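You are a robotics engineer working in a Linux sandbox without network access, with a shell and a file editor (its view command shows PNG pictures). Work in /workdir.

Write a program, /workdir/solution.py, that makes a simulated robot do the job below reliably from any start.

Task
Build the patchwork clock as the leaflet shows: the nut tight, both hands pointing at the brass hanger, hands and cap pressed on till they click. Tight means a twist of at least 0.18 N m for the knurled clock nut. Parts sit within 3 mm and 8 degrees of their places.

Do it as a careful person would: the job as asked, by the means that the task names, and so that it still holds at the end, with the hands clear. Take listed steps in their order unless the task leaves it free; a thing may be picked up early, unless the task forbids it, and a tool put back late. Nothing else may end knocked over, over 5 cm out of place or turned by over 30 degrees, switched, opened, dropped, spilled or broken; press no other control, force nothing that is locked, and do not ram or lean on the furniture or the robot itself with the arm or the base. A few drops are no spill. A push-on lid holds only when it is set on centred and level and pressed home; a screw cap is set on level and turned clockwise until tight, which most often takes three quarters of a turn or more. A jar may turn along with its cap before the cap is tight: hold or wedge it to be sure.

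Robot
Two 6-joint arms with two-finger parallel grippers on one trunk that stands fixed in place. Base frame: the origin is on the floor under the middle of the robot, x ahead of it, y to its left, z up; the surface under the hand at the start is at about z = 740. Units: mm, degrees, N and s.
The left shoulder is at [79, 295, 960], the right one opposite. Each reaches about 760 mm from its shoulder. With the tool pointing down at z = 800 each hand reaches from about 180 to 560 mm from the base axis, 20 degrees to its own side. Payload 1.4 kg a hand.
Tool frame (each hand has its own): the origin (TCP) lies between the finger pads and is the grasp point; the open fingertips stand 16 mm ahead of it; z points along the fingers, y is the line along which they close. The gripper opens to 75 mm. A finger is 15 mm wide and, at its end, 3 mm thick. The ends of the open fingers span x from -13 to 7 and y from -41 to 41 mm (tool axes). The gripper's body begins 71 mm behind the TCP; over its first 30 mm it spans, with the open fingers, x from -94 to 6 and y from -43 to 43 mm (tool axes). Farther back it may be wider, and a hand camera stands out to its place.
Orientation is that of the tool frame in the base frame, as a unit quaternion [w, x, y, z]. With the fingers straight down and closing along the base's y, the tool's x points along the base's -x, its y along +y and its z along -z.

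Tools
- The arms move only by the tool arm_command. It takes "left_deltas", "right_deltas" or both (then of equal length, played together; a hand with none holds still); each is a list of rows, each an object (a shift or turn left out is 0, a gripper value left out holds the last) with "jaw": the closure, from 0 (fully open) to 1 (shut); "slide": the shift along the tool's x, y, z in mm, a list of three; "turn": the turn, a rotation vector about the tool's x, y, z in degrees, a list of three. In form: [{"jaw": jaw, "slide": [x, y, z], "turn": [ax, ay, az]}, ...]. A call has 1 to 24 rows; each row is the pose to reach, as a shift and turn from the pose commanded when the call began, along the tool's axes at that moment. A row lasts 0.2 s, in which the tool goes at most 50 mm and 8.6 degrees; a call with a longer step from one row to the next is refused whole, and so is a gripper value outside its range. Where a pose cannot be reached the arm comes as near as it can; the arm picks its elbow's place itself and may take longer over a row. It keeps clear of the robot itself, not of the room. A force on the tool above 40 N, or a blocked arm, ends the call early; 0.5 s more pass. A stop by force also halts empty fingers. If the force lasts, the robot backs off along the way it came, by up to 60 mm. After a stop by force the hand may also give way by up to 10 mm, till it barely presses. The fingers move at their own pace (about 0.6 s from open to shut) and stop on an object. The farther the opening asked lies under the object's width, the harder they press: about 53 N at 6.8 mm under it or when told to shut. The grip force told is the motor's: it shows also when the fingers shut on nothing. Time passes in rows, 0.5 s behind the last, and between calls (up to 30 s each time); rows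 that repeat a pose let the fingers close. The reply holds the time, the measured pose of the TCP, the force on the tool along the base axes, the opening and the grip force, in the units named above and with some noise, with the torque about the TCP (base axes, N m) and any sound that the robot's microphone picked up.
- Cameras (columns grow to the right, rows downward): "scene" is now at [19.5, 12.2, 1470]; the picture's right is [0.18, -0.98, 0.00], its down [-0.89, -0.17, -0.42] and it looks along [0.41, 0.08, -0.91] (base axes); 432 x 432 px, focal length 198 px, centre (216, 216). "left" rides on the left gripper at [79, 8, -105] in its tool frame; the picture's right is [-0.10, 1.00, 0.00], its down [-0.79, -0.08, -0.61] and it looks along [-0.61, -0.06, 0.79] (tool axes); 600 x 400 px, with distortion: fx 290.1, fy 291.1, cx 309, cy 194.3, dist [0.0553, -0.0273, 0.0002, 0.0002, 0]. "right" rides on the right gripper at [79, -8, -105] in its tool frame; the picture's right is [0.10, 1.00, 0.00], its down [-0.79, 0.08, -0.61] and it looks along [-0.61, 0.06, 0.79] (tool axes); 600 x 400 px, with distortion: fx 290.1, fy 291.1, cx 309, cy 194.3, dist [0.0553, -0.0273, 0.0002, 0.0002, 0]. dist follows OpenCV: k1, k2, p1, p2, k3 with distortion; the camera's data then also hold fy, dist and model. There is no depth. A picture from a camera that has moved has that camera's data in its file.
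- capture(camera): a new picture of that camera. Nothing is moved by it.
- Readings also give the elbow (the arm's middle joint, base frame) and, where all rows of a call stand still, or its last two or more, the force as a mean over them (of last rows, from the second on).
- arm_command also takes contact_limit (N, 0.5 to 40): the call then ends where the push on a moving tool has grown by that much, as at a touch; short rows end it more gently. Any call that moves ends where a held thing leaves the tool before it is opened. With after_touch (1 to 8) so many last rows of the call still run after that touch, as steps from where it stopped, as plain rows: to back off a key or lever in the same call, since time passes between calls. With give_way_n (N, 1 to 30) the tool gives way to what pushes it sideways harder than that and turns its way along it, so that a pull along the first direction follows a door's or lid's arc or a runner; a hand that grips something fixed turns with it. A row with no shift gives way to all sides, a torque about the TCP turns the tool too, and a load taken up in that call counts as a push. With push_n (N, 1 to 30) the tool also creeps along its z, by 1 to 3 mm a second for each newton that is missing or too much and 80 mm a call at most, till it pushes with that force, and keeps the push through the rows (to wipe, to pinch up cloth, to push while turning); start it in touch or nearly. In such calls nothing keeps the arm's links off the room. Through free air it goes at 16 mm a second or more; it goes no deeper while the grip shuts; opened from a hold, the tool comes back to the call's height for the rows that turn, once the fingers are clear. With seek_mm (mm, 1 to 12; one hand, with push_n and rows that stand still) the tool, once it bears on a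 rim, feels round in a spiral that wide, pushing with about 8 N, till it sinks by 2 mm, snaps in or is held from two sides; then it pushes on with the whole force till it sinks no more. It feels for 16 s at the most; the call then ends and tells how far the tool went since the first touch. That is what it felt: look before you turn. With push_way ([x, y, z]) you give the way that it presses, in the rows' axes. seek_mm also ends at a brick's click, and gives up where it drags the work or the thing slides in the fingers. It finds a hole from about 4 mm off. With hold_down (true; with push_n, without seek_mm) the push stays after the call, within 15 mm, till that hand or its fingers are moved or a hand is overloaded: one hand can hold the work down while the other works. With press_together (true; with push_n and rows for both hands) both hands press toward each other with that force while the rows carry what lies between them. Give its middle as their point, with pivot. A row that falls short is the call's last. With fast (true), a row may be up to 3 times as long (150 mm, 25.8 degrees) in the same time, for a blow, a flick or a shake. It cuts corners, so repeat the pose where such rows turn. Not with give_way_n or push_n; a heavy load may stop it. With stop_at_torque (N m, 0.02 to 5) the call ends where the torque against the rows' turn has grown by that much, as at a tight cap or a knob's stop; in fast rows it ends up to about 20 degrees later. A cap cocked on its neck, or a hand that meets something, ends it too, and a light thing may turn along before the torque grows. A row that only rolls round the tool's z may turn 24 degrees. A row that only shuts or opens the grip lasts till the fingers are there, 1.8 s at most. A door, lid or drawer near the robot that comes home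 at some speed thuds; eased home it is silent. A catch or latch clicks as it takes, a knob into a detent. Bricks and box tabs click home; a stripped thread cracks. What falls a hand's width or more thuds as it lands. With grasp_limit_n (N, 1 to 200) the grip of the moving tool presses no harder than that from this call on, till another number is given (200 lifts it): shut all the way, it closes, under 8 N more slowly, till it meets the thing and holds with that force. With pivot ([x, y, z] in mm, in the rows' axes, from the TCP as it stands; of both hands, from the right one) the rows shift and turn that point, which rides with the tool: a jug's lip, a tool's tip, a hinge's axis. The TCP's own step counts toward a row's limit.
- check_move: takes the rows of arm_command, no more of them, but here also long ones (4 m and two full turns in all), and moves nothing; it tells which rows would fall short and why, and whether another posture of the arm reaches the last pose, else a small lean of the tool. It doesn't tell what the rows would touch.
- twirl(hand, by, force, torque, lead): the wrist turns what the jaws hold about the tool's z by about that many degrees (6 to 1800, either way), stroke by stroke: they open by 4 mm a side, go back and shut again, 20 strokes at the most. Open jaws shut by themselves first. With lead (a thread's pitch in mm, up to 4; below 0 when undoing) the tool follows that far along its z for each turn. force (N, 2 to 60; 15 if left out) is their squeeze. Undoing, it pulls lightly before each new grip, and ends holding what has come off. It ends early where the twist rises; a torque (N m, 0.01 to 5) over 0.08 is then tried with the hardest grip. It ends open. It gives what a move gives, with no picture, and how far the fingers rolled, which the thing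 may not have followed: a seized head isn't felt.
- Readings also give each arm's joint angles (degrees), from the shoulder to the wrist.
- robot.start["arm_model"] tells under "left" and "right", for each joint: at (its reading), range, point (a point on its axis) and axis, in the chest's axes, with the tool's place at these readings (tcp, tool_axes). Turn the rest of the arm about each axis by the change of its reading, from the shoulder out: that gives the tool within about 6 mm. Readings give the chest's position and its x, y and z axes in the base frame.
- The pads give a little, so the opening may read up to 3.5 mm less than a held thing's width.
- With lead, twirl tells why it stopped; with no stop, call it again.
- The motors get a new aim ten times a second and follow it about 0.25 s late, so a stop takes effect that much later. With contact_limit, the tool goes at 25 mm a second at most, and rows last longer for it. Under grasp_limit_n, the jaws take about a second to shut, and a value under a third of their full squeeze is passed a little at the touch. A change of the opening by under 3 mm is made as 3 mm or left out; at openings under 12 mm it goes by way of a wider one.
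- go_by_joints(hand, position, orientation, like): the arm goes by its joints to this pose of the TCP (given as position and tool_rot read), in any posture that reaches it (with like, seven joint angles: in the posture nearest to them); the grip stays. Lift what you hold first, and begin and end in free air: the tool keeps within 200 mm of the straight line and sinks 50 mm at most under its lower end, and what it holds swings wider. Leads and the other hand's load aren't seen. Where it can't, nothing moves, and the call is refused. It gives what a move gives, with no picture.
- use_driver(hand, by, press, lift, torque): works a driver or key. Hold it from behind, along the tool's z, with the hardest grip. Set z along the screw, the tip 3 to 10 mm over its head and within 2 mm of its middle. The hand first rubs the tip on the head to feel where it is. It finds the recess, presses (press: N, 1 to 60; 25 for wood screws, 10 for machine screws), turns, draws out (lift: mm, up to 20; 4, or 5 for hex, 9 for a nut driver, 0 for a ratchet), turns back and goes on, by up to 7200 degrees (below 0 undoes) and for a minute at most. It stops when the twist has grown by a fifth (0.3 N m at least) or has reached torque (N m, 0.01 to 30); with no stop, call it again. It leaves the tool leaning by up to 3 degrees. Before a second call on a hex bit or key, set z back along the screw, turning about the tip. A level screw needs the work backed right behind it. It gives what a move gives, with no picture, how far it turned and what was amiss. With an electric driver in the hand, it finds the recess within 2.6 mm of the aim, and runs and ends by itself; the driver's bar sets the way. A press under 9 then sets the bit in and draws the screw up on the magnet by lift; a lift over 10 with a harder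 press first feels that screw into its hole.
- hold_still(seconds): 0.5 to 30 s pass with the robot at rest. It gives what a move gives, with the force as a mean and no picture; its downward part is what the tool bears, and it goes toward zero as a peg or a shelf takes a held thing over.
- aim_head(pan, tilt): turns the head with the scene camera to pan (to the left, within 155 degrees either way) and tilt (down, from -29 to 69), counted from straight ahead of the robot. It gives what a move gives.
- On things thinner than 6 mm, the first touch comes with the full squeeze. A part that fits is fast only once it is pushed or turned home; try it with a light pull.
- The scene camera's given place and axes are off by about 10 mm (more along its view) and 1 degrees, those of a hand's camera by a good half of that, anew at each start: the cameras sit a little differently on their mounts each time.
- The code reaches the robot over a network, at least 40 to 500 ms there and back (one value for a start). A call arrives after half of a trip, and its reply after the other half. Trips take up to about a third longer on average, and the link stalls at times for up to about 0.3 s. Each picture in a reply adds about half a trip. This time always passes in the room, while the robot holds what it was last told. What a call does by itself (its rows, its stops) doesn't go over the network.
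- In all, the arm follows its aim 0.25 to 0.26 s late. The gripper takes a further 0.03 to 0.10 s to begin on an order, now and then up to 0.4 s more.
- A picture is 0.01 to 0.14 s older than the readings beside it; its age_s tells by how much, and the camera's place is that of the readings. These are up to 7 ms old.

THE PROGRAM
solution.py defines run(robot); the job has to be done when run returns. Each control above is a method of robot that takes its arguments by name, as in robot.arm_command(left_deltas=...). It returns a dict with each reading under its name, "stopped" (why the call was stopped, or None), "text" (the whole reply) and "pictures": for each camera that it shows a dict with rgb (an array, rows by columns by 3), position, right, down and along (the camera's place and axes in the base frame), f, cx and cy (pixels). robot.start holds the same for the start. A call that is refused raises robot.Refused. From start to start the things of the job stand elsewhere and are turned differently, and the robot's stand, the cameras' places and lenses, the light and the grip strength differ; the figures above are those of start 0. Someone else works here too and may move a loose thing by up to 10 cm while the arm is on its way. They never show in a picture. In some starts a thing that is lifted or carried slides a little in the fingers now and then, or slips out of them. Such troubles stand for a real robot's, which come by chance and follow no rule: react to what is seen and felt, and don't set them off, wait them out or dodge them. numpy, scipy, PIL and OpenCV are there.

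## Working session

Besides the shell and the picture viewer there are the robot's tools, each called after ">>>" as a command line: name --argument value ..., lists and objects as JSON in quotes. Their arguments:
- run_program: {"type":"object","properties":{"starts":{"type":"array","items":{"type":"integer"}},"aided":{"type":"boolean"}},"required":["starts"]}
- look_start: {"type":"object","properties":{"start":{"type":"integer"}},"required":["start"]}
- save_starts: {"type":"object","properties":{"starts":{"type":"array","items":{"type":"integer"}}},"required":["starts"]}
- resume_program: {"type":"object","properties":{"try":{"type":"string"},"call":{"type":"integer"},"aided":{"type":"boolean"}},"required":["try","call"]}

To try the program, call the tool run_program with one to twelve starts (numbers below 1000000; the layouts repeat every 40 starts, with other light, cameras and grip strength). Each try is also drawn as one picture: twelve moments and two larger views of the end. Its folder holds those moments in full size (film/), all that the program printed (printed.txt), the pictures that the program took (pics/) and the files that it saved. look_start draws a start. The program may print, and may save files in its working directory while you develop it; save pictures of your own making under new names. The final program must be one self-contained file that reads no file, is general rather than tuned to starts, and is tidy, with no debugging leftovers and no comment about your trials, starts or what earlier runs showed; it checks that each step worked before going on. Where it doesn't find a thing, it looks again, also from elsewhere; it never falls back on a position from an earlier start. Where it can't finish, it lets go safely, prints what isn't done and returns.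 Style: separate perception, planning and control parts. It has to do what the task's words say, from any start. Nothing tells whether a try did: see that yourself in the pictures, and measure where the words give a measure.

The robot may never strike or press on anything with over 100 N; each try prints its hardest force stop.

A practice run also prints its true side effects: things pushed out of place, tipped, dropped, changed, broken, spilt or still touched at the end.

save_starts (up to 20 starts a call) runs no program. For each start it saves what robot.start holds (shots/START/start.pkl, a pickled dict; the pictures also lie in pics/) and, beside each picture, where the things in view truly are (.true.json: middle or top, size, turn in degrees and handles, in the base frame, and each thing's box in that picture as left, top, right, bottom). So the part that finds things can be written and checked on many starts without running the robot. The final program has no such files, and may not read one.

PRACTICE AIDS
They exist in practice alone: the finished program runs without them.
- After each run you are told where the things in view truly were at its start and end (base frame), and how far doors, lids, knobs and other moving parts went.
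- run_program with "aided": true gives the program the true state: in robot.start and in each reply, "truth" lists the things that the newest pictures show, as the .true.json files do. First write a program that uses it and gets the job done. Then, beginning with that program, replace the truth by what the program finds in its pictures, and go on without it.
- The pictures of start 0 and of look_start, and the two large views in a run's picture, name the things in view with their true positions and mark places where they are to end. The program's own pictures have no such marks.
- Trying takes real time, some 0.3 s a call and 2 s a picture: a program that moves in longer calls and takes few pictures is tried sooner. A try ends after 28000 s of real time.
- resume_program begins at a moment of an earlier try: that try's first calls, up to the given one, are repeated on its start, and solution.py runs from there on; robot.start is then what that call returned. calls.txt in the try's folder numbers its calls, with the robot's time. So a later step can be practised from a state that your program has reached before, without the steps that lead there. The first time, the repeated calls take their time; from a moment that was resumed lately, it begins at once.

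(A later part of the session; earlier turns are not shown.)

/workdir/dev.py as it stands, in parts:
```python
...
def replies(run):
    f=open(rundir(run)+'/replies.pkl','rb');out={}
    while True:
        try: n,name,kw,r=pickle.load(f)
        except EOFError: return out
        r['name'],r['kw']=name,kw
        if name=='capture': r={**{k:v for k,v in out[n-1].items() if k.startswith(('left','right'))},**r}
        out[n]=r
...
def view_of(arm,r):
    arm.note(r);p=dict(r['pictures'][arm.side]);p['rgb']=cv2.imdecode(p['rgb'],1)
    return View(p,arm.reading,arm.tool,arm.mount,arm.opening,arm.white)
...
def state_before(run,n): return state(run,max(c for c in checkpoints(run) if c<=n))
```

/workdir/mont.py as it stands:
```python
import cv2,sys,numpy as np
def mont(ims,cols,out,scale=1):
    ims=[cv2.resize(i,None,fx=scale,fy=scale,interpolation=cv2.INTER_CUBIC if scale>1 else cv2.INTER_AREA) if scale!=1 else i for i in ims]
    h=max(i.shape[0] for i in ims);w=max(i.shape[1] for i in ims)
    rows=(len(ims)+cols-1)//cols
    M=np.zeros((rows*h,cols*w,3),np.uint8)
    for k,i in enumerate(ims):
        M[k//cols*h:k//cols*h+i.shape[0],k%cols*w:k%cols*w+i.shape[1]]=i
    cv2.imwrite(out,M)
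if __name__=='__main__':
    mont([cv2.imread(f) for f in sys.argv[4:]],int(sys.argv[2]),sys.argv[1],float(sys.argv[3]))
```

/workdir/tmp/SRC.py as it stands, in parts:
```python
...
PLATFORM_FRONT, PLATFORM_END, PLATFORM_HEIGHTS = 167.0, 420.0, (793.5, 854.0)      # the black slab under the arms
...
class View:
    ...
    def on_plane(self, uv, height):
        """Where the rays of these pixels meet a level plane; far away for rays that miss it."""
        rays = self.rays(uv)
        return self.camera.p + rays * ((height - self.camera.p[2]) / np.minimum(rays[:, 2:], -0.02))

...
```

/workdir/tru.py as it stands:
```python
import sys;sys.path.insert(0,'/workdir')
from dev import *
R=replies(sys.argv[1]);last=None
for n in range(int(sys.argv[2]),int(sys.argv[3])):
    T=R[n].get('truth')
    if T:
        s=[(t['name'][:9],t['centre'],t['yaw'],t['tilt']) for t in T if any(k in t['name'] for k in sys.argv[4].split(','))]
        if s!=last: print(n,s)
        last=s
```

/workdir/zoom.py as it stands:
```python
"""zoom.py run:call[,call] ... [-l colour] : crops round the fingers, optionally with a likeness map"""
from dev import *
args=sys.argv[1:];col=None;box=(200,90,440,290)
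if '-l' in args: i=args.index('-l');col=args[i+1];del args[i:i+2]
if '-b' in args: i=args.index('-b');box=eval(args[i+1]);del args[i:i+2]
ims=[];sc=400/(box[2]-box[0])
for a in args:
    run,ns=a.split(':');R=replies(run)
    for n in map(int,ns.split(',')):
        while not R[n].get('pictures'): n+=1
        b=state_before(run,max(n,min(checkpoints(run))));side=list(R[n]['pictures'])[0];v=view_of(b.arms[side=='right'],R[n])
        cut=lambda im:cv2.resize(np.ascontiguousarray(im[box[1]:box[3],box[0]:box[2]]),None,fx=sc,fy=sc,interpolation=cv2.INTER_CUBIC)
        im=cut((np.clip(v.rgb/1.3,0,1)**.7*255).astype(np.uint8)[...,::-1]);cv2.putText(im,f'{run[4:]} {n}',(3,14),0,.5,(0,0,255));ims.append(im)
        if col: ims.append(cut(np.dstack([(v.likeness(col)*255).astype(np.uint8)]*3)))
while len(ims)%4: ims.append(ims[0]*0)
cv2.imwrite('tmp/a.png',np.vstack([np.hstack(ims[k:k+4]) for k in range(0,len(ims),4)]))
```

View /workdir/tmp/a.png

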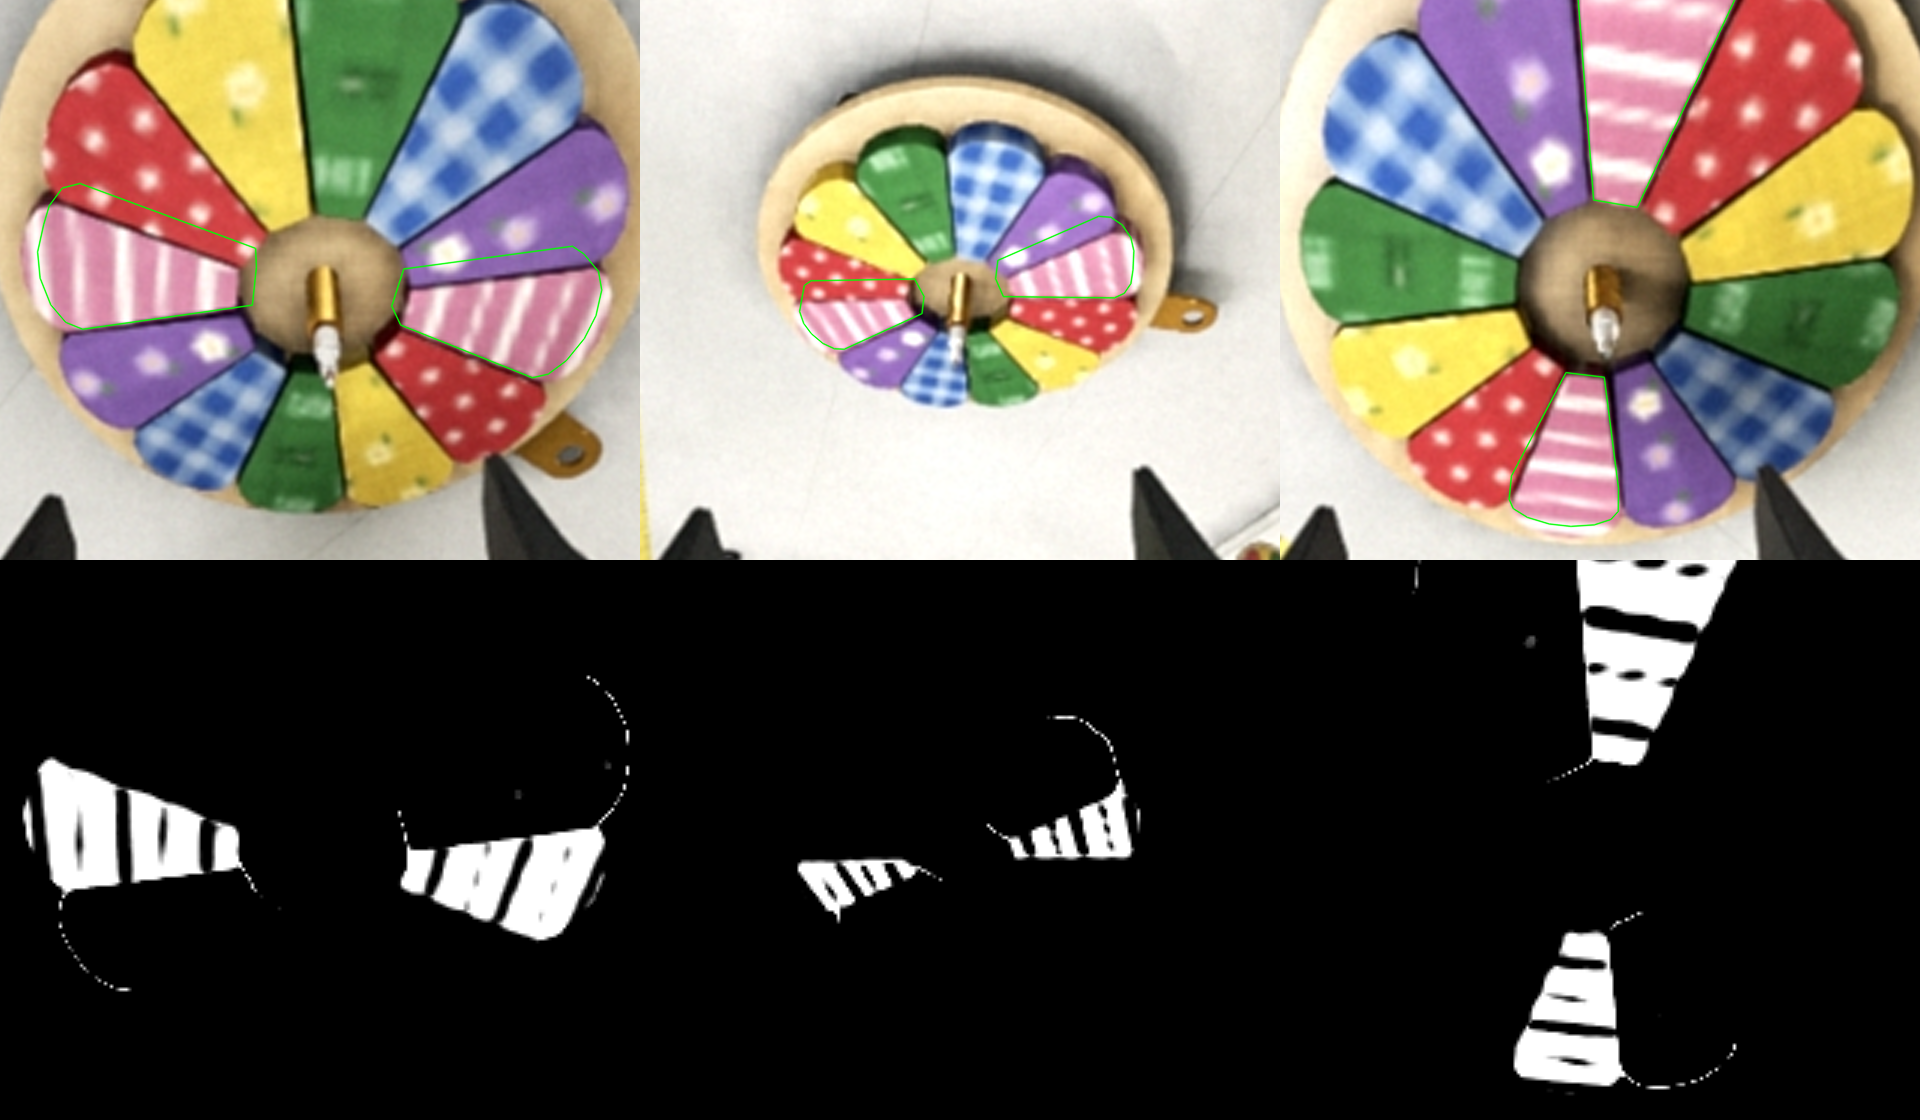

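```bash
cd /workdir && python zoom.py 037_start7:499,501,509,533,535,567,569,603 -b 120,0,500,300; python tru.py 037_start7 496 625 purple | head -40
```

```text
496 [('purple fa', [196.0, 109.0, 746.0], 51.0, 0), ('purple fa', [405.0, 121.0, 770.0], -30.0, 0)]
505 [('purple fa', [196.0, 104.0, 746.0], 53.0, 0), ('purple fa', [405.0, 121.0, 770.0], -30.0, 0)]
507 [('purple fa', [197.0, 103.0, 770.0], 53.0, 0), ('purple fa', [405.0, 121.0, 770.0], -30.0, 0)]
508 [('purple fa', [390.0, 232.0, 767.0], 22.0, 0), ('purple fa', [405.0, 121.0, 770.0], -30.0, 0)]
511 [('purple fa', [390.0, 233.0, 780.0], 22.0, 0), ('purple fa', [405.0, 121.0, 770.0], -30.0, 0)]
512 [('purple fa', [364.0, 189.0, 753.0], -157.0, 90), ('purple fa', [405.0, 121.0, 770.0], -30.0, 0)]
615 [('purple fa', [364.0, 188.0, 753.0], -157.0, 90), ('purple fa', [405.0, 121.0, 770.0], -30.0, 0)]
617 [('purple fa', [363.0, 189.0, 774.0], -158.0, 90), ('purple fa', [405.0, 121.0, 770.0], -30.0, 0)]
618 [('purple fa', [333.0, 245.0, 782.0], -152.0, 59), ('purple fa', [405.0, 121.0, 770.0], -30.0, 0)]
619 [('purple fa', [328.0, 258.0, 779.0], -150.0, 57), ('purple fa', [405.0, 121.0, 770.0], -30.0, 0)]
620 [('purple fa', [327.0, 258.0, 763.0], -150.0, 57), ('purple fa', [405.0, 121.0, 770.0], -30.0, 0)]
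621 [('purple fa', [323.0, 258.0, 759.0], -150.0, 55), ('purple fa', [405.0, 121.0, 770.0], -30.0, 0)]
623 [('purple fa', [331.0, 265.0, 746.0], -144.0, 0), ('purple fa', [405.0, 121.0, 770.0], -30.0, 0)]
```

View /workdir/tmp/a.png

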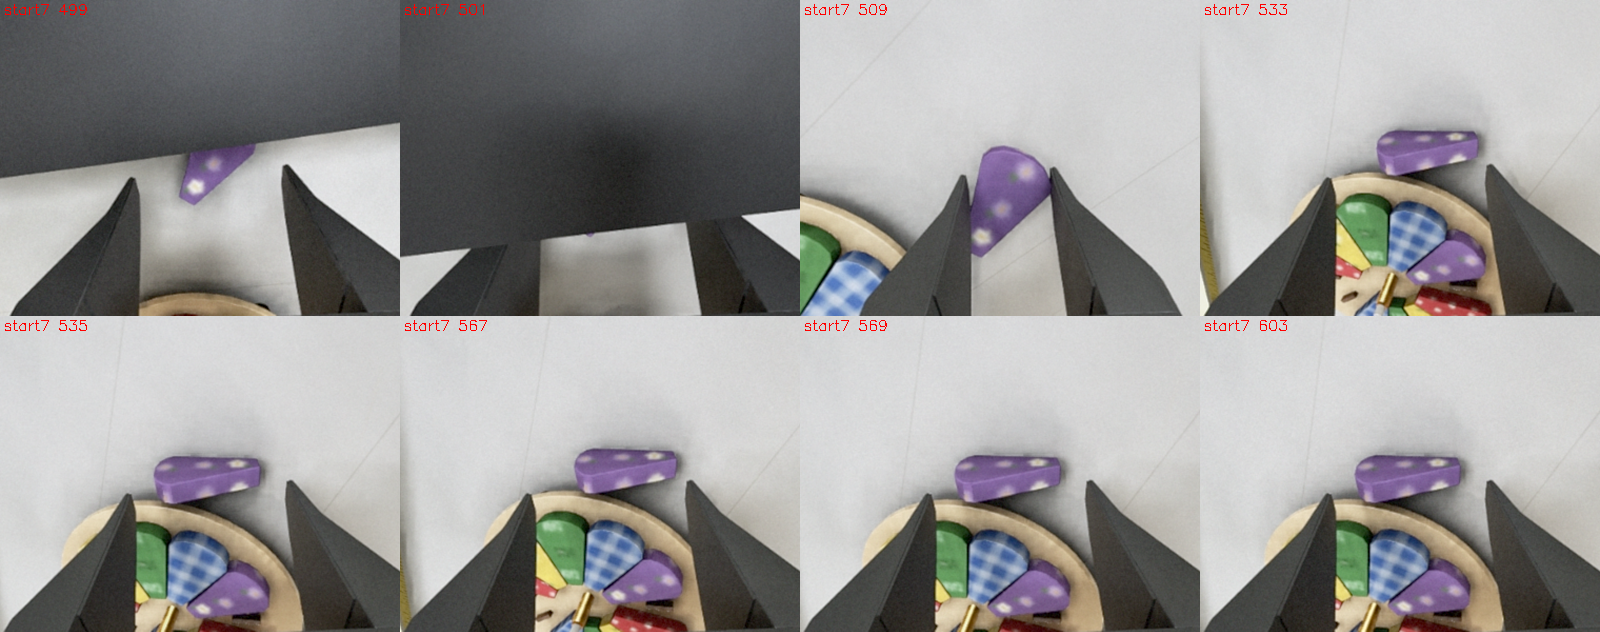

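```bash
cd /workdir && W=200 ./lg 037_start8 "PLAN|TROUBLE|squeeze|hold|fit purple" 451 467 | cut -c1-200; python tru.py 037_start8 451 480 purple;  W=200 ./lg 037_start11 "PLAN|TROUBLE|squeeze|hold|fit blue" 408 423 | cut -c1-200; python tru.py 037_start11 408 436 blue; python zoom.py 037_start8:457,461,465 037_start11:413,422 037_start12:380,382,419 -b 120,0,500,300
```

```text
[451 963s] fit purple petal ag 0.99 n 67 vis 0.60 [ 0.19 -0.87 -0.33] [-0.61 1.5 -0.87]
[451 963s] PLAN (purple petal, left, lean, 15, exact, True, cramp 13, from, [272.25, 258.83, 740. ], to, [513.54, 61.53, 763.5 ], seat, q, [-12., 9., 63., 11., 12., -57.], [-28., 64., -39., 65., -16.,
[459 981s] fit purple petal ag 0.84 n 94 vis 1.00 [ 0.54 0.23 -0.62] [-0.24 -0.06 0.08]
[464 993s] squeeze 58.1
[465 993s] fit purple petal ag 0.00 n 0 vis 0.03 [0. 0. 0.] [0. 0. 0.]
[465 993s] fit purple petal ag 0.00 n 0 vis 0.49 [0. 0. 0.] [0. 0. 0.]
[465 993s] fit purple petal ag 0.00 n 0 vis 0.03 [0. 0. 0.] [0. 0. 0.]
[465 993s] fit purple petal ag 0.00 n 0 vis 0.03 [0. 0. 0.] [0. 0. 0.]
[465 993s] fit purple petal ag 0.00 n 0 vis 0.34 [0. 0. 0.] [0. 0. 0.]
[465 993s] fit purple petal ag 0.00 n 0 vis 0.71 [0. 0. 0.] [0. 0. 0.]
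[465 993s] fit purple petal ag 0.10 n 8 vis 0.69 [ 0. 1.15 -0.77] [1.62 0.41 5.61]
[465 993s] TROUBLE in measure the purple petal does not show in the fingers
451 [('purple fa', [274.0, 259.0, 746.0], 45.0, 0), ('purple fa', [417.0, 107.0, 770.0], 64.0, 0)]
464 [('purple fa', [275.0, 259.0, 746.0], 45.0, 0), ('purple fa', [417.0, 107.0, 770.0], 64.0, 0)]
467 [('purple fa', [274.0, 259.0, 760.0], 45.0, 0), ('purple fa', [417.0, 107.0, 770.0], 64.0, 0)]
468 [('purple fa', [272.0, 259.0, 769.0], 45.0, 0), ('purple fa', [417.0, 107.0, 770.0], 64.0, 0)]
469 [('purple fa', [271.0, 258.0, 752.0], 45.0, 0), ('purple fa', [417.0, 107.0, 770.0], 64.0, 0)]
470 [('purple fa', [265.0, 258.0, 747.0], 45.0, 2), ('purple fa', [417.0, 107.0, 770.0], 64.0, 0)]
472 [('purple fa', [265.0, 258.0, 746.0], 45.0, 0), ('purple fa', [417.0, 107.0, 770.0], 64.0, 0)]
[408 893s] fit blue petal ag 1.00 n 107 vis 1.00 [-0.53 0.32 -0.22] [1.64 1.35 1.23]
[408 893s] PLAN (blue petal, right, lean, -5, exact, False, cramp 5, from, [235.77, 71.9 , 740. ], to, [ 410., -120., 740.], RELAY, q, [ 63., 54., -14., 54., 4., 32.], [29., 51., -6., 51., 0., -1.] 0.
[417 915s] fit blue petal ag 0.96 n 94 vis 0.80 [ 0.5 -0.04 -0.53] [-0.06 -0.03 -0.05]
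[421 925s] squeeze 58.4
[422 925s] fit blue petal ag 0.00 n 0 vis 0.23 [0. 0. 0.] [0. 0. 0.]
[422 925s] fit blue petal ag 0.00 n 0 vis 0.33 [0. 0. 0.] [0. 0. 0.]
[422 925s] fit blue petal ag 0.00 n 0 vis 0.11 [0. 0. 0.] [0. 0. 0.]
[422 925s] fit blue petal ag 0.00 n 0 vis 0.23 [0. 0. 0.] [0. 0. 0.]
[422 925s] fit blue petal ag 0.00 n 0 vis 0.73 [0. 0. 0.] [0. 0. 0.]
[422 925s] fit blue petal ag 0.00 n 0 vis 0.76 [0. 0. 0.] [0. 0. 0.]
[422 925s] fit blue petal ag 0.00 n 0 vis 0.80 [0. 0. 0.] [0. 0. 0.]
[422 925s] TROUBLE in measure the blue petal does not show in the fingers
408 [('blue fabr', [379.0, 21.0, 770.0], -179.0, 0), ('blue fabr', [237.0, 70.0, 746.0], 31.0, 0)]
421 [('blue fabr', [379.0, 21.0, 770.0], -179.0, 0), ('blue fabr', [237.0, 71.0, 746.0], 31.0, 0)]
425 [('blue fabr', [379.0, 21.0, 770.0], -179.0, 0), ('blue fabr', [236.0, 70.0, 759.0], 31.0, 0)]
426 [('blue fabr', [379.0, 21.0, 770.0], -179.0, 0), ('blue fabr', [238.0, 73.0, 774.0], 31.0, 0)]
427 [('blue fabr', [379.0, 21.0, 770.0], -179.0, 0), ('blue fabr', [239.0, 74.0, 757.0], 31.0, 0)]
428 [('blue fabr', [379.0, 21.0, 770.0], -179.0, 0), ('blue fabr', [236.0, 70.0, 748.0], 31.0, 1)]
430 [('blue fabr', [379.0, 21.0, 770.0], -179.0, 0), ('blue fabr', [236.0, 70.0, 746.0], 31.0, 0)]
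```

View /workdir/tmp/a.png

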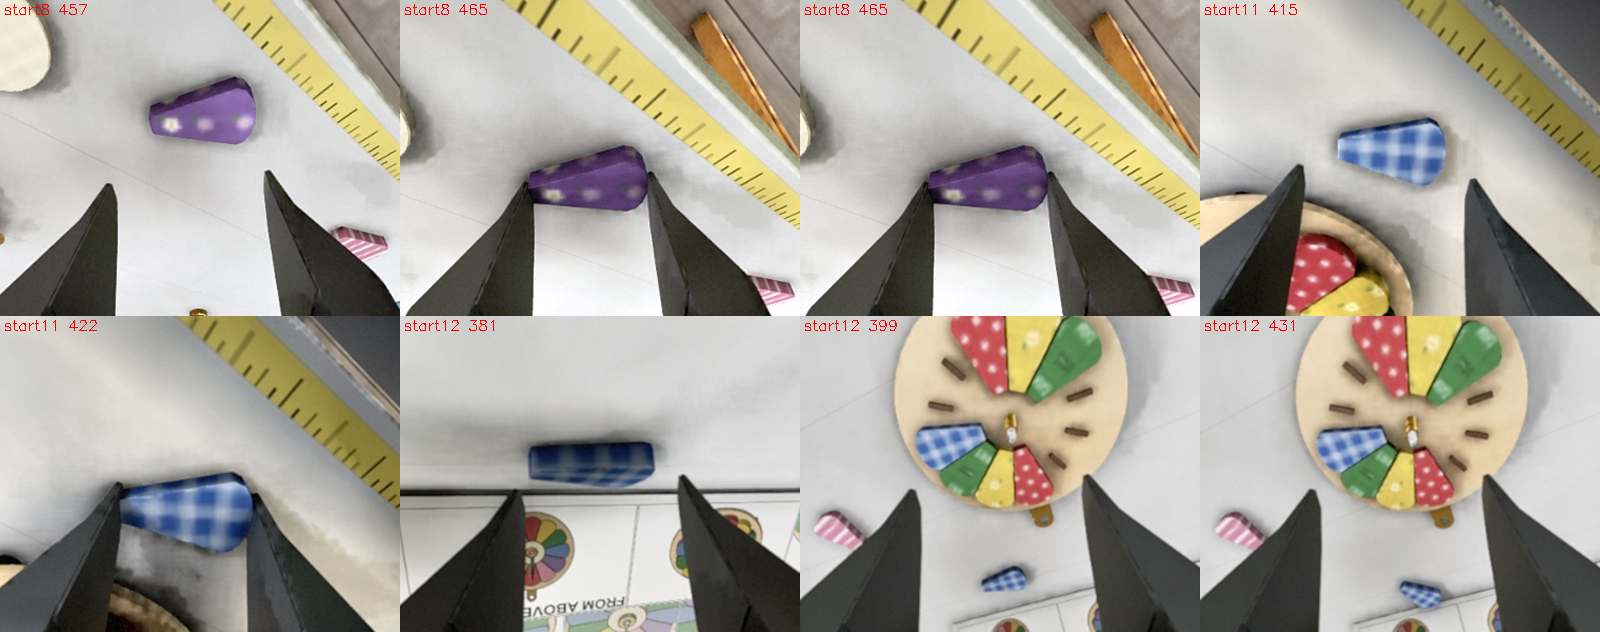

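```bash
cd /workdir && cat > tmask.py <<'E'
from dev import *
ims=[]
for a in sys.argv[1:]:
  run,ns=a.split(':'); R=replies(run)
  for n in map(int,ns.split(',')):
    b=state_before(run,n); r=R[n]; side=r['kw']['camera']; arm=[a for a in b.arms if a.side==side][0]
    v=view_of(arm,r)
    pixels = np.stack(np.meshgrid(*(np.arange(0., size) for size in v.size)), -1)
    spots = [v.on_plane(pixels, min(height, v.camera.p[2])) for height in PLATFORM_HEIGHTS]
    beyond = np.min([np.maximum(s[:, 0] - PLATFORM_FRONT, abs(s[:, 1]) - PLATFORM_END) for s in spots], axis=0).reshape(400,600)
    im=v.raw[...,::-1].copy()
    im[v.platform]=im[v.platform]//2+np.uint8([0,0,100])
    for lv,col in((-10,(0,255,0)),(0,(255,255,0)),(18,(255,0,255))):
        cs,_=cv2.findContours((beyond<lv).astype(np.uint8),cv2.RETR_LIST,cv2.CHAIN_APPROX_NONE); cv2.drawContours(im,cs,-1,col,1)
    print(n,v.camera.p); ims.append(im)
cv2.imwrite('tmp/a.png',np.vstack([np.hstack(ims[i:i+2]) for i in range(0,len(ims),2)]))
E
python tmask.py 037_start8:465 037_start11:422 037_start7:499,501;  W=200 ./lg 037_start12 "PLAN|TROUBLE|squeeze|hold|step|line miss|sight|STRAYS" 376 472 | cut -c1-220; python tru.py 037_start12 376 472 blue
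```

```text
465 [184.7  187.32 847.22]
422 [176.15  32.22 864.05]
499 [143.5  114.56 930.09]
501 [134.91 116.89 904.25]
[376 842s] PLAN (blue petal, left, lean, 45, exact, False, cramp 0, from, [660.1 , 65.99, 740. ], to, [390., 460., 740.], RELAY, q, [-29., 74., -44., 27., 30., -37.], [ 24., 24., 62., -40., 8., -7.] 0
[379 850s] sight [ 2.05 -3.41 2.79 0. 0. 0.85]
[380 853s] line miss [-2.91 -0.22 -2.49 0.08 0.61 -0.41] F [-12.51 7.45 1.99]
[382 856s] line miss [ 0.02 1.01 0.12 -0.16 0.46 -0.06] F [-0.44 0.54 2.87]
[383 859s] step J2+ want 0.70 got 0.46 (bias -0.17 lag 0.26 others 0.95
[384 861s] step J2+ want 0.64 got 0.90 (bias -0.23 lag 0.20 others 0.39
[385 864s] step J1- want -0.17 got -0.17 (bias 0.06 lag 0.03 others 1.32
[386 866s] step J2+ want 0.44 got 0.60 (bias -0.26 lag 0.17 others 0.54
[387 868s] step J4+ want 0.71 got 0.61 (bias 0.03 lag -0.08 others 0.67
[388 870s] step J2+ want 0.42 got 1.10 (bias -0.32 lag 0.11 others 1.21
[389 872s] step J2- want -0.15 got -0.43 (bias -0.26 lag 0.05 others 0.60
[390 875s] step J2+ want 0.53 got 0.19 (bias -0.20 lag 0.11 others 0.52
[391 878s] step J2+ want 0.57 got 0.13 (bias -0.14 lag 0.17 others 1.78
[392 880s] step J2+ want 1.19 got 0.92 (bias -0.09 lag 0.23 others 0.39
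[393 882s] step J2+ want 0.50 got 0.79 (bias -0.14 lag 0.17 others 0.64
[393 882s] TROUBLE in poise something is in the way of the left hand
[396 888s] in step right
[412 930s] STRAYS blue petal [([661.42, 58.68, 743.12], 1, 84]
[412 930s] PLAN (blue petal, left, lean, 45, exact, False, cramp 0, from, [661.42, 58.68, 740. ], to, [390., 460., 740.], RELAY, q, [-29., 77., -50., 30., 31., -38.], [ 24., 24., 62., -40., 8., -7.] 0
[415 942s] sight [ 2.59 1.6 3.6 0. 0. -0.19]
[416 945s] line miss [-3.03 0.25 -4.64 0.41 0.74 -0.3 ] F [-1.6 -0.2 2.7]
[418 948s] line miss [ 0.95 -0.83 -0.04 -0.2 -0.28 -0.12] F [-11.12 6.47 2.24]
[419 950s] step J2+ want 0.60 got 0.21 (bias -0.26 lag 0.27 others 0.22
[420 952s] step J2+ want 0.48 got 0.49 (bias -0.27 lag 0.26 others 0.07
[421 954s] step J1- want 0.15 got 0.12 (bias -0.00 lag 0.02 others 1.00
[422 957s] step J2+ want 0.24 got -0.33 (bias -0.21 lag 0.32 others 0.93
[423 959s] step J2+ want 0.17 got 0.46 (bias -0.27 lag 0.27 others 0.60
[424 965s] squeeze 0.0
[424 965s] TROUBLE in pick the fingers missed the blue petal
[428 973s] in step right
[443 1014s] STRAYS blue petal [([691.22, 68.65, 743.64], 2, 32]
[443 1014s] PLAN (blue petal, left, lean, 47, exact, False, cramp 0, from, [691.22, 68.65, 743.64], to, [390., 460., 740.], RELAY, q, [-16., 77., -50., 24., -24., 25.], [ 30., 25., 65., -45., -8., 9.]
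[446 1025s] sight [ 4.9 0.71 -0.04 -1.12 -1.25 -0.18]
[447 1029s] line miss [-4.33 0.22 -7.9 0.08 0.94 -0.01] F [ 2.85 -0.99 1.75]
[449 1032s] line miss [-2.32 -0.79 -1.44 0.01 0.64 -0.08] F [14.16 -3.98 -3.04]
[450 1034s] step J2+ want 0.66 got 0.31 (bias -0.23 lag 0.33 others 0.50
[451 1037s] step J2+ want 0.15 got -0.03 (bias -0.20 lag 0.35 others 0.31
[452 1039s] step J2+ want 0.30 got 0.06 (bias -0.15 lag 0.35 others 0.11
[453 1042s] step J2+ want 0.19 got 0.05 (bias -0.12 lag 0.35 others 0.25
[454 1044s] step J2+ want 0.17 got -0.05 (bias -0.08 lag 0.35 others 0.12
[455 1046s] step J2+ want 0.17 got 0.06 (bias -0.06 lag 0.35 others 0.13
[456 1049s] step J2+ want 0.16 got 0.42 (bias -0.11 lag 0.30 others 0.81
[457 1051s] step J1- want 0.22 got 0.26 (bias 0.03 lag 0.03 J4+ want -1.32 got -0.69 (bias -0.11 lag -0.16 others 0.20
[458 1053s] step J2+ want 0.35 got 0.20 (bias -0.08 lag 0.33 others 0.19
[459 1056s] step J2+ want 0.23 got 0.19 (bias -0.07 lag 0.34 others 0.35
[460 1058s] squeeze 56.8
[461 1058s] hold [-0.29 0.97 -1.55] rv[3.01 1.12 0.66] ag 0.57 w 56.8
[466 1073s] hold [ 0.63 0.31 -1.62] rv[0.87 0.3 2.42] ag 0.88 w 56.8
[467 1077s] line miss [-1.1 0.61 -0.64 -0.17 0.31 0.12] F [0.31 1.29 4.07]
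[472 1086s] PLAN (blue petal, left, lean, 20, exact, True, cramp 0, from, [387.1 , 459.97, 740. ], to, [467.75, 211.13, 763.5 ], seat, q, [28., 28., 35., 9., -5., 17.], [-13., 33., 20., 19., 2., -7.] 
376 [('blue fabr', [457.0, 106.0, 770.0], 174.0, 0), ('blue fabr', [658.0, 63.0, 746.0], -6.0, 0)]
379 [('blue fabr', [658.0, 63.0, 746.0], -6.0, 0)]
393 [('blue fabr', [659.0, 62.0, 746.0], -7.0, 0)]
399 [('blue fabr', [457.0, 106.0, 770.0], 174.0, 0), ('blue fabr', [659.0, 62.0, 746.0], -7.0, 0)]
407 [('blue fabr', [659.0, 62.0, 746.0], -7.0, 0)]
409 [('blue fabr', [457.0, 106.0, 770.0], 174.0, 0), ('blue fabr', [659.0, 62.0, 746.0], -7.0, 0)]
415 [('blue fabr', [659.0, 62.0, 746.0], -7.0, 0)]
424 [('blue fabr', [689.0, 71.0, 746.0], -58.0, 0)]
431 [('blue fabr', [457.0, 106.0, 770.0], 174.0, 0), ('blue fabr', [689.0, 71.0, 746.0], -58.0, 0)]
438 [('blue fabr', [689.0, 71.0, 746.0], -58.0, 0)]
440 [('blue fabr', [457.0, 106.0, 770.0], 174.0, 0), ('blue fabr', [689.0, 71.0, 746.0], -58.0, 0)]
446 [('blue fabr', [689.0, 71.0, 746.0], -58.0, 0)]
463 [('blue fabr', [692.0, 70.0, 772.0], -58.0, 1)]
464 [('blue fabr', [487.0, 186.0, 831.0], -37.0, 1)]
465 [('blue fabr', [390.0, 456.0, 769.0], 10.0, 3)]
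467 [('blue fabr', [390.0, 460.0, 749.0], 12.0, 1)]
468 [('blue fabr', [389.0, 459.0, 746.0], 12.0, 1)]
470 [('blue fabr', [389.0, 459.0, 746.0], 12.0, 0)]
```

View /workdir/tmp/a.png

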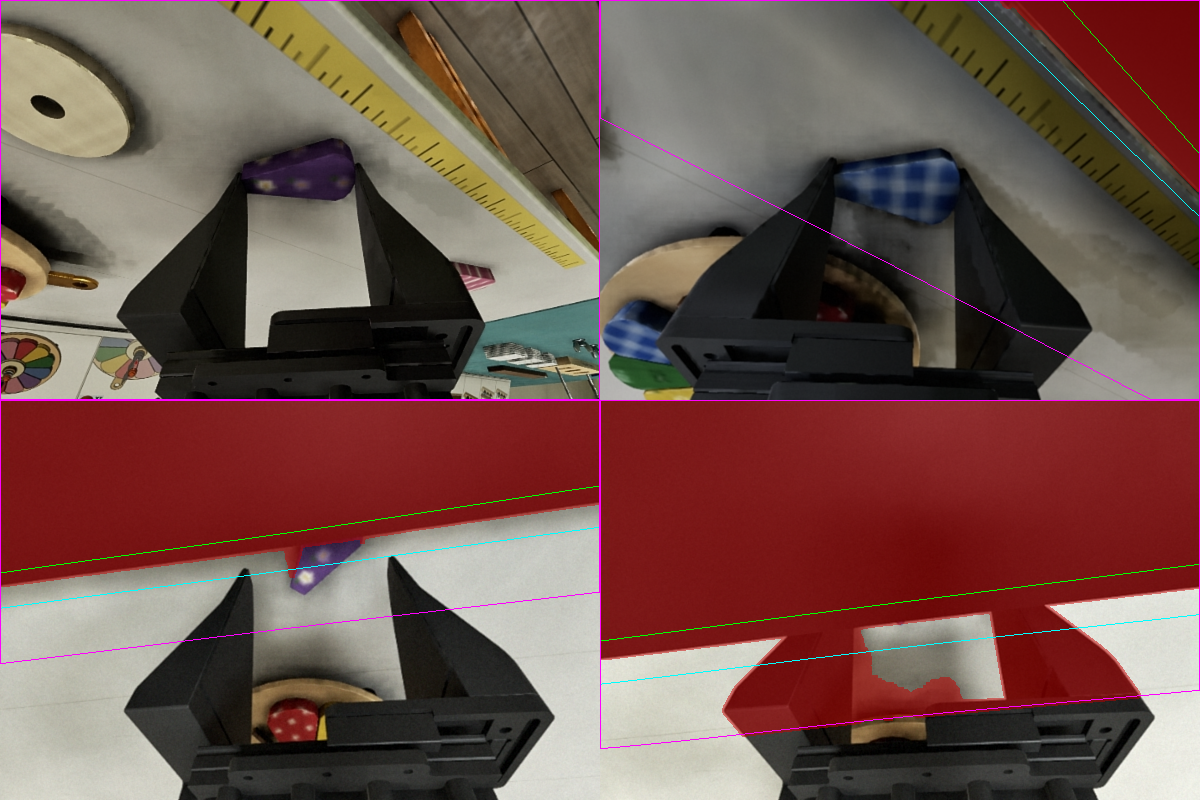

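```bash
cd /workdir && W=200 ./lg 037_start12 "PLAN|TROUBLE|on seat|FELT|FEEL|squeeze|corrected|sink" 652 760 | cut -c1-220; python tru.py 037_start12 660 775 plate | head -20
```

```text
[652 1463s] PLAN (pink petal, left, lean, 20, exact, True, cramp 0, from, [350.37, -23.04, 740. ], to, [508.23, 181.86, 763.5 ], seat, q, [-50., 39., 14., 17., -1., 1.], [-13., 44., -0., 35., -15., 48
[664 1493s] squeeze 58.1
[670 1504s] on seat [ 5.56 -0.48 22.63] rv[ 0.43 0.5 -0.05] TRUE [ 5.5 0.1 23. ] -0 tilt 1
[672 1510s] sink left 3.73 [ 4.02 -0.55 5.13] rv[ 0.11 0.39 -0.16]
[672 1510s] FEEL pink petal mouth z 5.4 depth 5.4
[674 1513s] on seat [ 4.32 -0.17 6.15] rv[-0.24 -0.09 0.79] TRUE [ 5. -0.8 6. ] -0 tilt 1
[674 1513s] corrected 0.00
[677 1519s] on seat [ 4.02 -0.34 6.15] rv[-0.31 -0.15 0.98] TRUE [ 4.1 -0.4 6. ] -0 tilt 1
[680 1526s] on seat [ 3.53 -0.45 6.06] rv[-0.4 -0.02 0.91] TRUE [ 4.1 -0.4 6. ] -0 tilt 1
[683 1532s] on seat [ 2.07 -0.54 6.05] rv[-0.57 0.13 0.77] TRUE [ 2.8 -0.8 6. ] -0 tilt 1
[686 1538s] on seat [ 2.11 -0.68 5.98] rv[-0.38 0.29 0.75] TRUE [ 2.8 -0.8 6. ] -0 tilt 1
[689 1544s] on seat [ 1.89 -0.84 5.99] rv[-0.26 0.25 1.05] TRUE [ 2.8 -0.8 6. ] -0 tilt 1
[689 1544s] FELT False [2.02 0.27 0.57] TRUE [ 2.8 -0.8 6. ] -0 tilt 1
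[692 1549s] on seat [ 1.52 -0.98 14.97] rv[0.5 0.69 0.12] TRUE [ 2.8 -0.8 15. ] -0 tilt 1
[694 1555s] sink left 1.86 [3.51 0.82 3.28] rv[ 0.35 0.34 -0.21]
[694 1555s] FEEL pink petal mouth z 5.4 depth 5.4
[696 1558s] on seat [ 3.14 -0.64 5.93] rv[-0.3 0.13 0.24] TRUE [ 4.1 -0.4 6. ] -0 tilt 1
[696 1558s] corrected 0.00
[699 1564s] on seat [ 2.49 -0.6 5.99] rv[-0.4 0.29 -0.06] TRUE [ 2.8 -0.8 6. ] -1 tilt 1
[702 1571s] on seat [ 1.39 -0.51 5.89] rv[-0.38 0.37 -0.08] TRUE [ 2.8 -0.8 6. ] -1 tilt 1
[705 1577s] on seat [ 0.95 -0.61 5.91] rv[-0.48 0.5 0.14] TRUE [ 1.9 -0.4 6. ] -1 tilt 1
[708 1583s] on seat [ 0.61 -0.71 5.86] rv[-0.42 0.44 0.28] TRUE [ 1.9 -0.4 6. ] -1 tilt 1
[711 1589s] on seat [ 0.13 -0.48 5.81] rv[-0.52 0.76 -0.12] TRUE [ 1.9 -0.4 6. ] -1 tilt 1
[711 1589s] FELT False [ 0.36 -0.36 0.36] TRUE [ 1.9 -0.4 6. ] -1 tilt 1
[714 1594s] on seat [ 1.52 -1.14 16.28] rv[ 0.5 0.94 -0.67] TRUE [ 2.8 -0.8 16. ] -1 tilt 2
[716 1599s] sink left 2.02 [3.84 0.05 3.42] rv[ 0.11 0.22 -0.27]
[716 1599s] FEEL pink petal mouth z 5.4 depth 5.4
[718 1602s] on seat [ 4.14 -0.66 6.02] rv[-0.71 -0.04 0.37] TRUE [ 5. -0.8 6. ] -0 tilt 1
[718 1602s] corrected 0.00
[721 1609s] on seat [ 2.06 -0.16 5.91] rv[-1.02 0.36 0.15] TRUE [3.2 0.1 6. ] -0 tilt 1
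[724 1615s] on seat [ 2.05 -0.41 5.87] rv[-0.84 0.26 0.32] TRUE [ 2.8 -0.8 6. ] -0 tilt 1
[727 1621s] on seat [ 2.06 -0.56 5.85] rv[-0.8 0.37 0.25] TRUE [ 2.8 -0.8 6. ] -0 tilt 1
[730 1628s] on seat [ 1.67 -0.72 5.84] rv[-0.74 0.37 0.49] TRUE [ 2.8 -0.8 6. ] -0 tilt 1
[733 1634s] on seat [ 1.2 -0.65 5.86] rv[-0.96 0.44 0.48] TRUE [ 1.9 -0.4 6. ] -0 tilt 1
[733 1634s] FELT False [1.35 0.07 0.43] TRUE [ 1.9 -0.4 6. ] -0 tilt 1
[736 1639s] on seat [ 1.5 -1.17 17.25] rv[ 0.11 0.85 -0.74] TRUE [ 1.9 -0.4 17. ] -0 tilt 1
[738 1644s] sink left 2.77 [3.62 0.06 4.21] rv[ 0.02 0.53 -0.14]
[738 1644s] FEEL pink petal mouth z 5.4 depth 5.4
[740 1647s] on seat [ 2.42 -1. 5.92] rv[-1.01 0.17 0.92] TRUE [ 2.8 -0.8 6. ] -0 tilt 1
[740 1647s] corrected 0.00
[743 1654s] on seat [ 1.96 -0.97 5.91] rv[-1.24 0.41 0.78] TRUE [ 2.8 -0.8 6. ] -0 tilt 1
[746 1660s] on seat [ 1.83 -1.02 5.84] rv[-1.28 0.36 0.81] TRUE [ 2.8 -0.8 6. ] -0 tilt 1
[749 1666s] on seat [ 1.44 -1.14 5.87] rv[-1.27 0.32 1.12] TRUE [ 2.8 -0.8 6. ] -0 tilt 1
[752 1672s] on seat [ 1.52 -1.22 5.9 ] rv[-1.29 0.33 1.14] TRUE [ 2.8 -0.8 6. ] -0 tilt 1
[755 1679s] on seat [ 1.07 -1.07 5.83] rv[-1.31 0.53 1.2 ] TRUE [ 1.9 -0.4 6. ] -0 tilt 1
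[755 1679s] FELT False [ 1.42 -0.33 0.39] TRUE [ 1.9 -0.4 6. ] -0 tilt 1
[757 1684s] TROUBLE in fit_petal the pink petal does not go onto its rib
660 [('clock bac', [473.0, 160.0, 777.0], -94.0, 0)]
```

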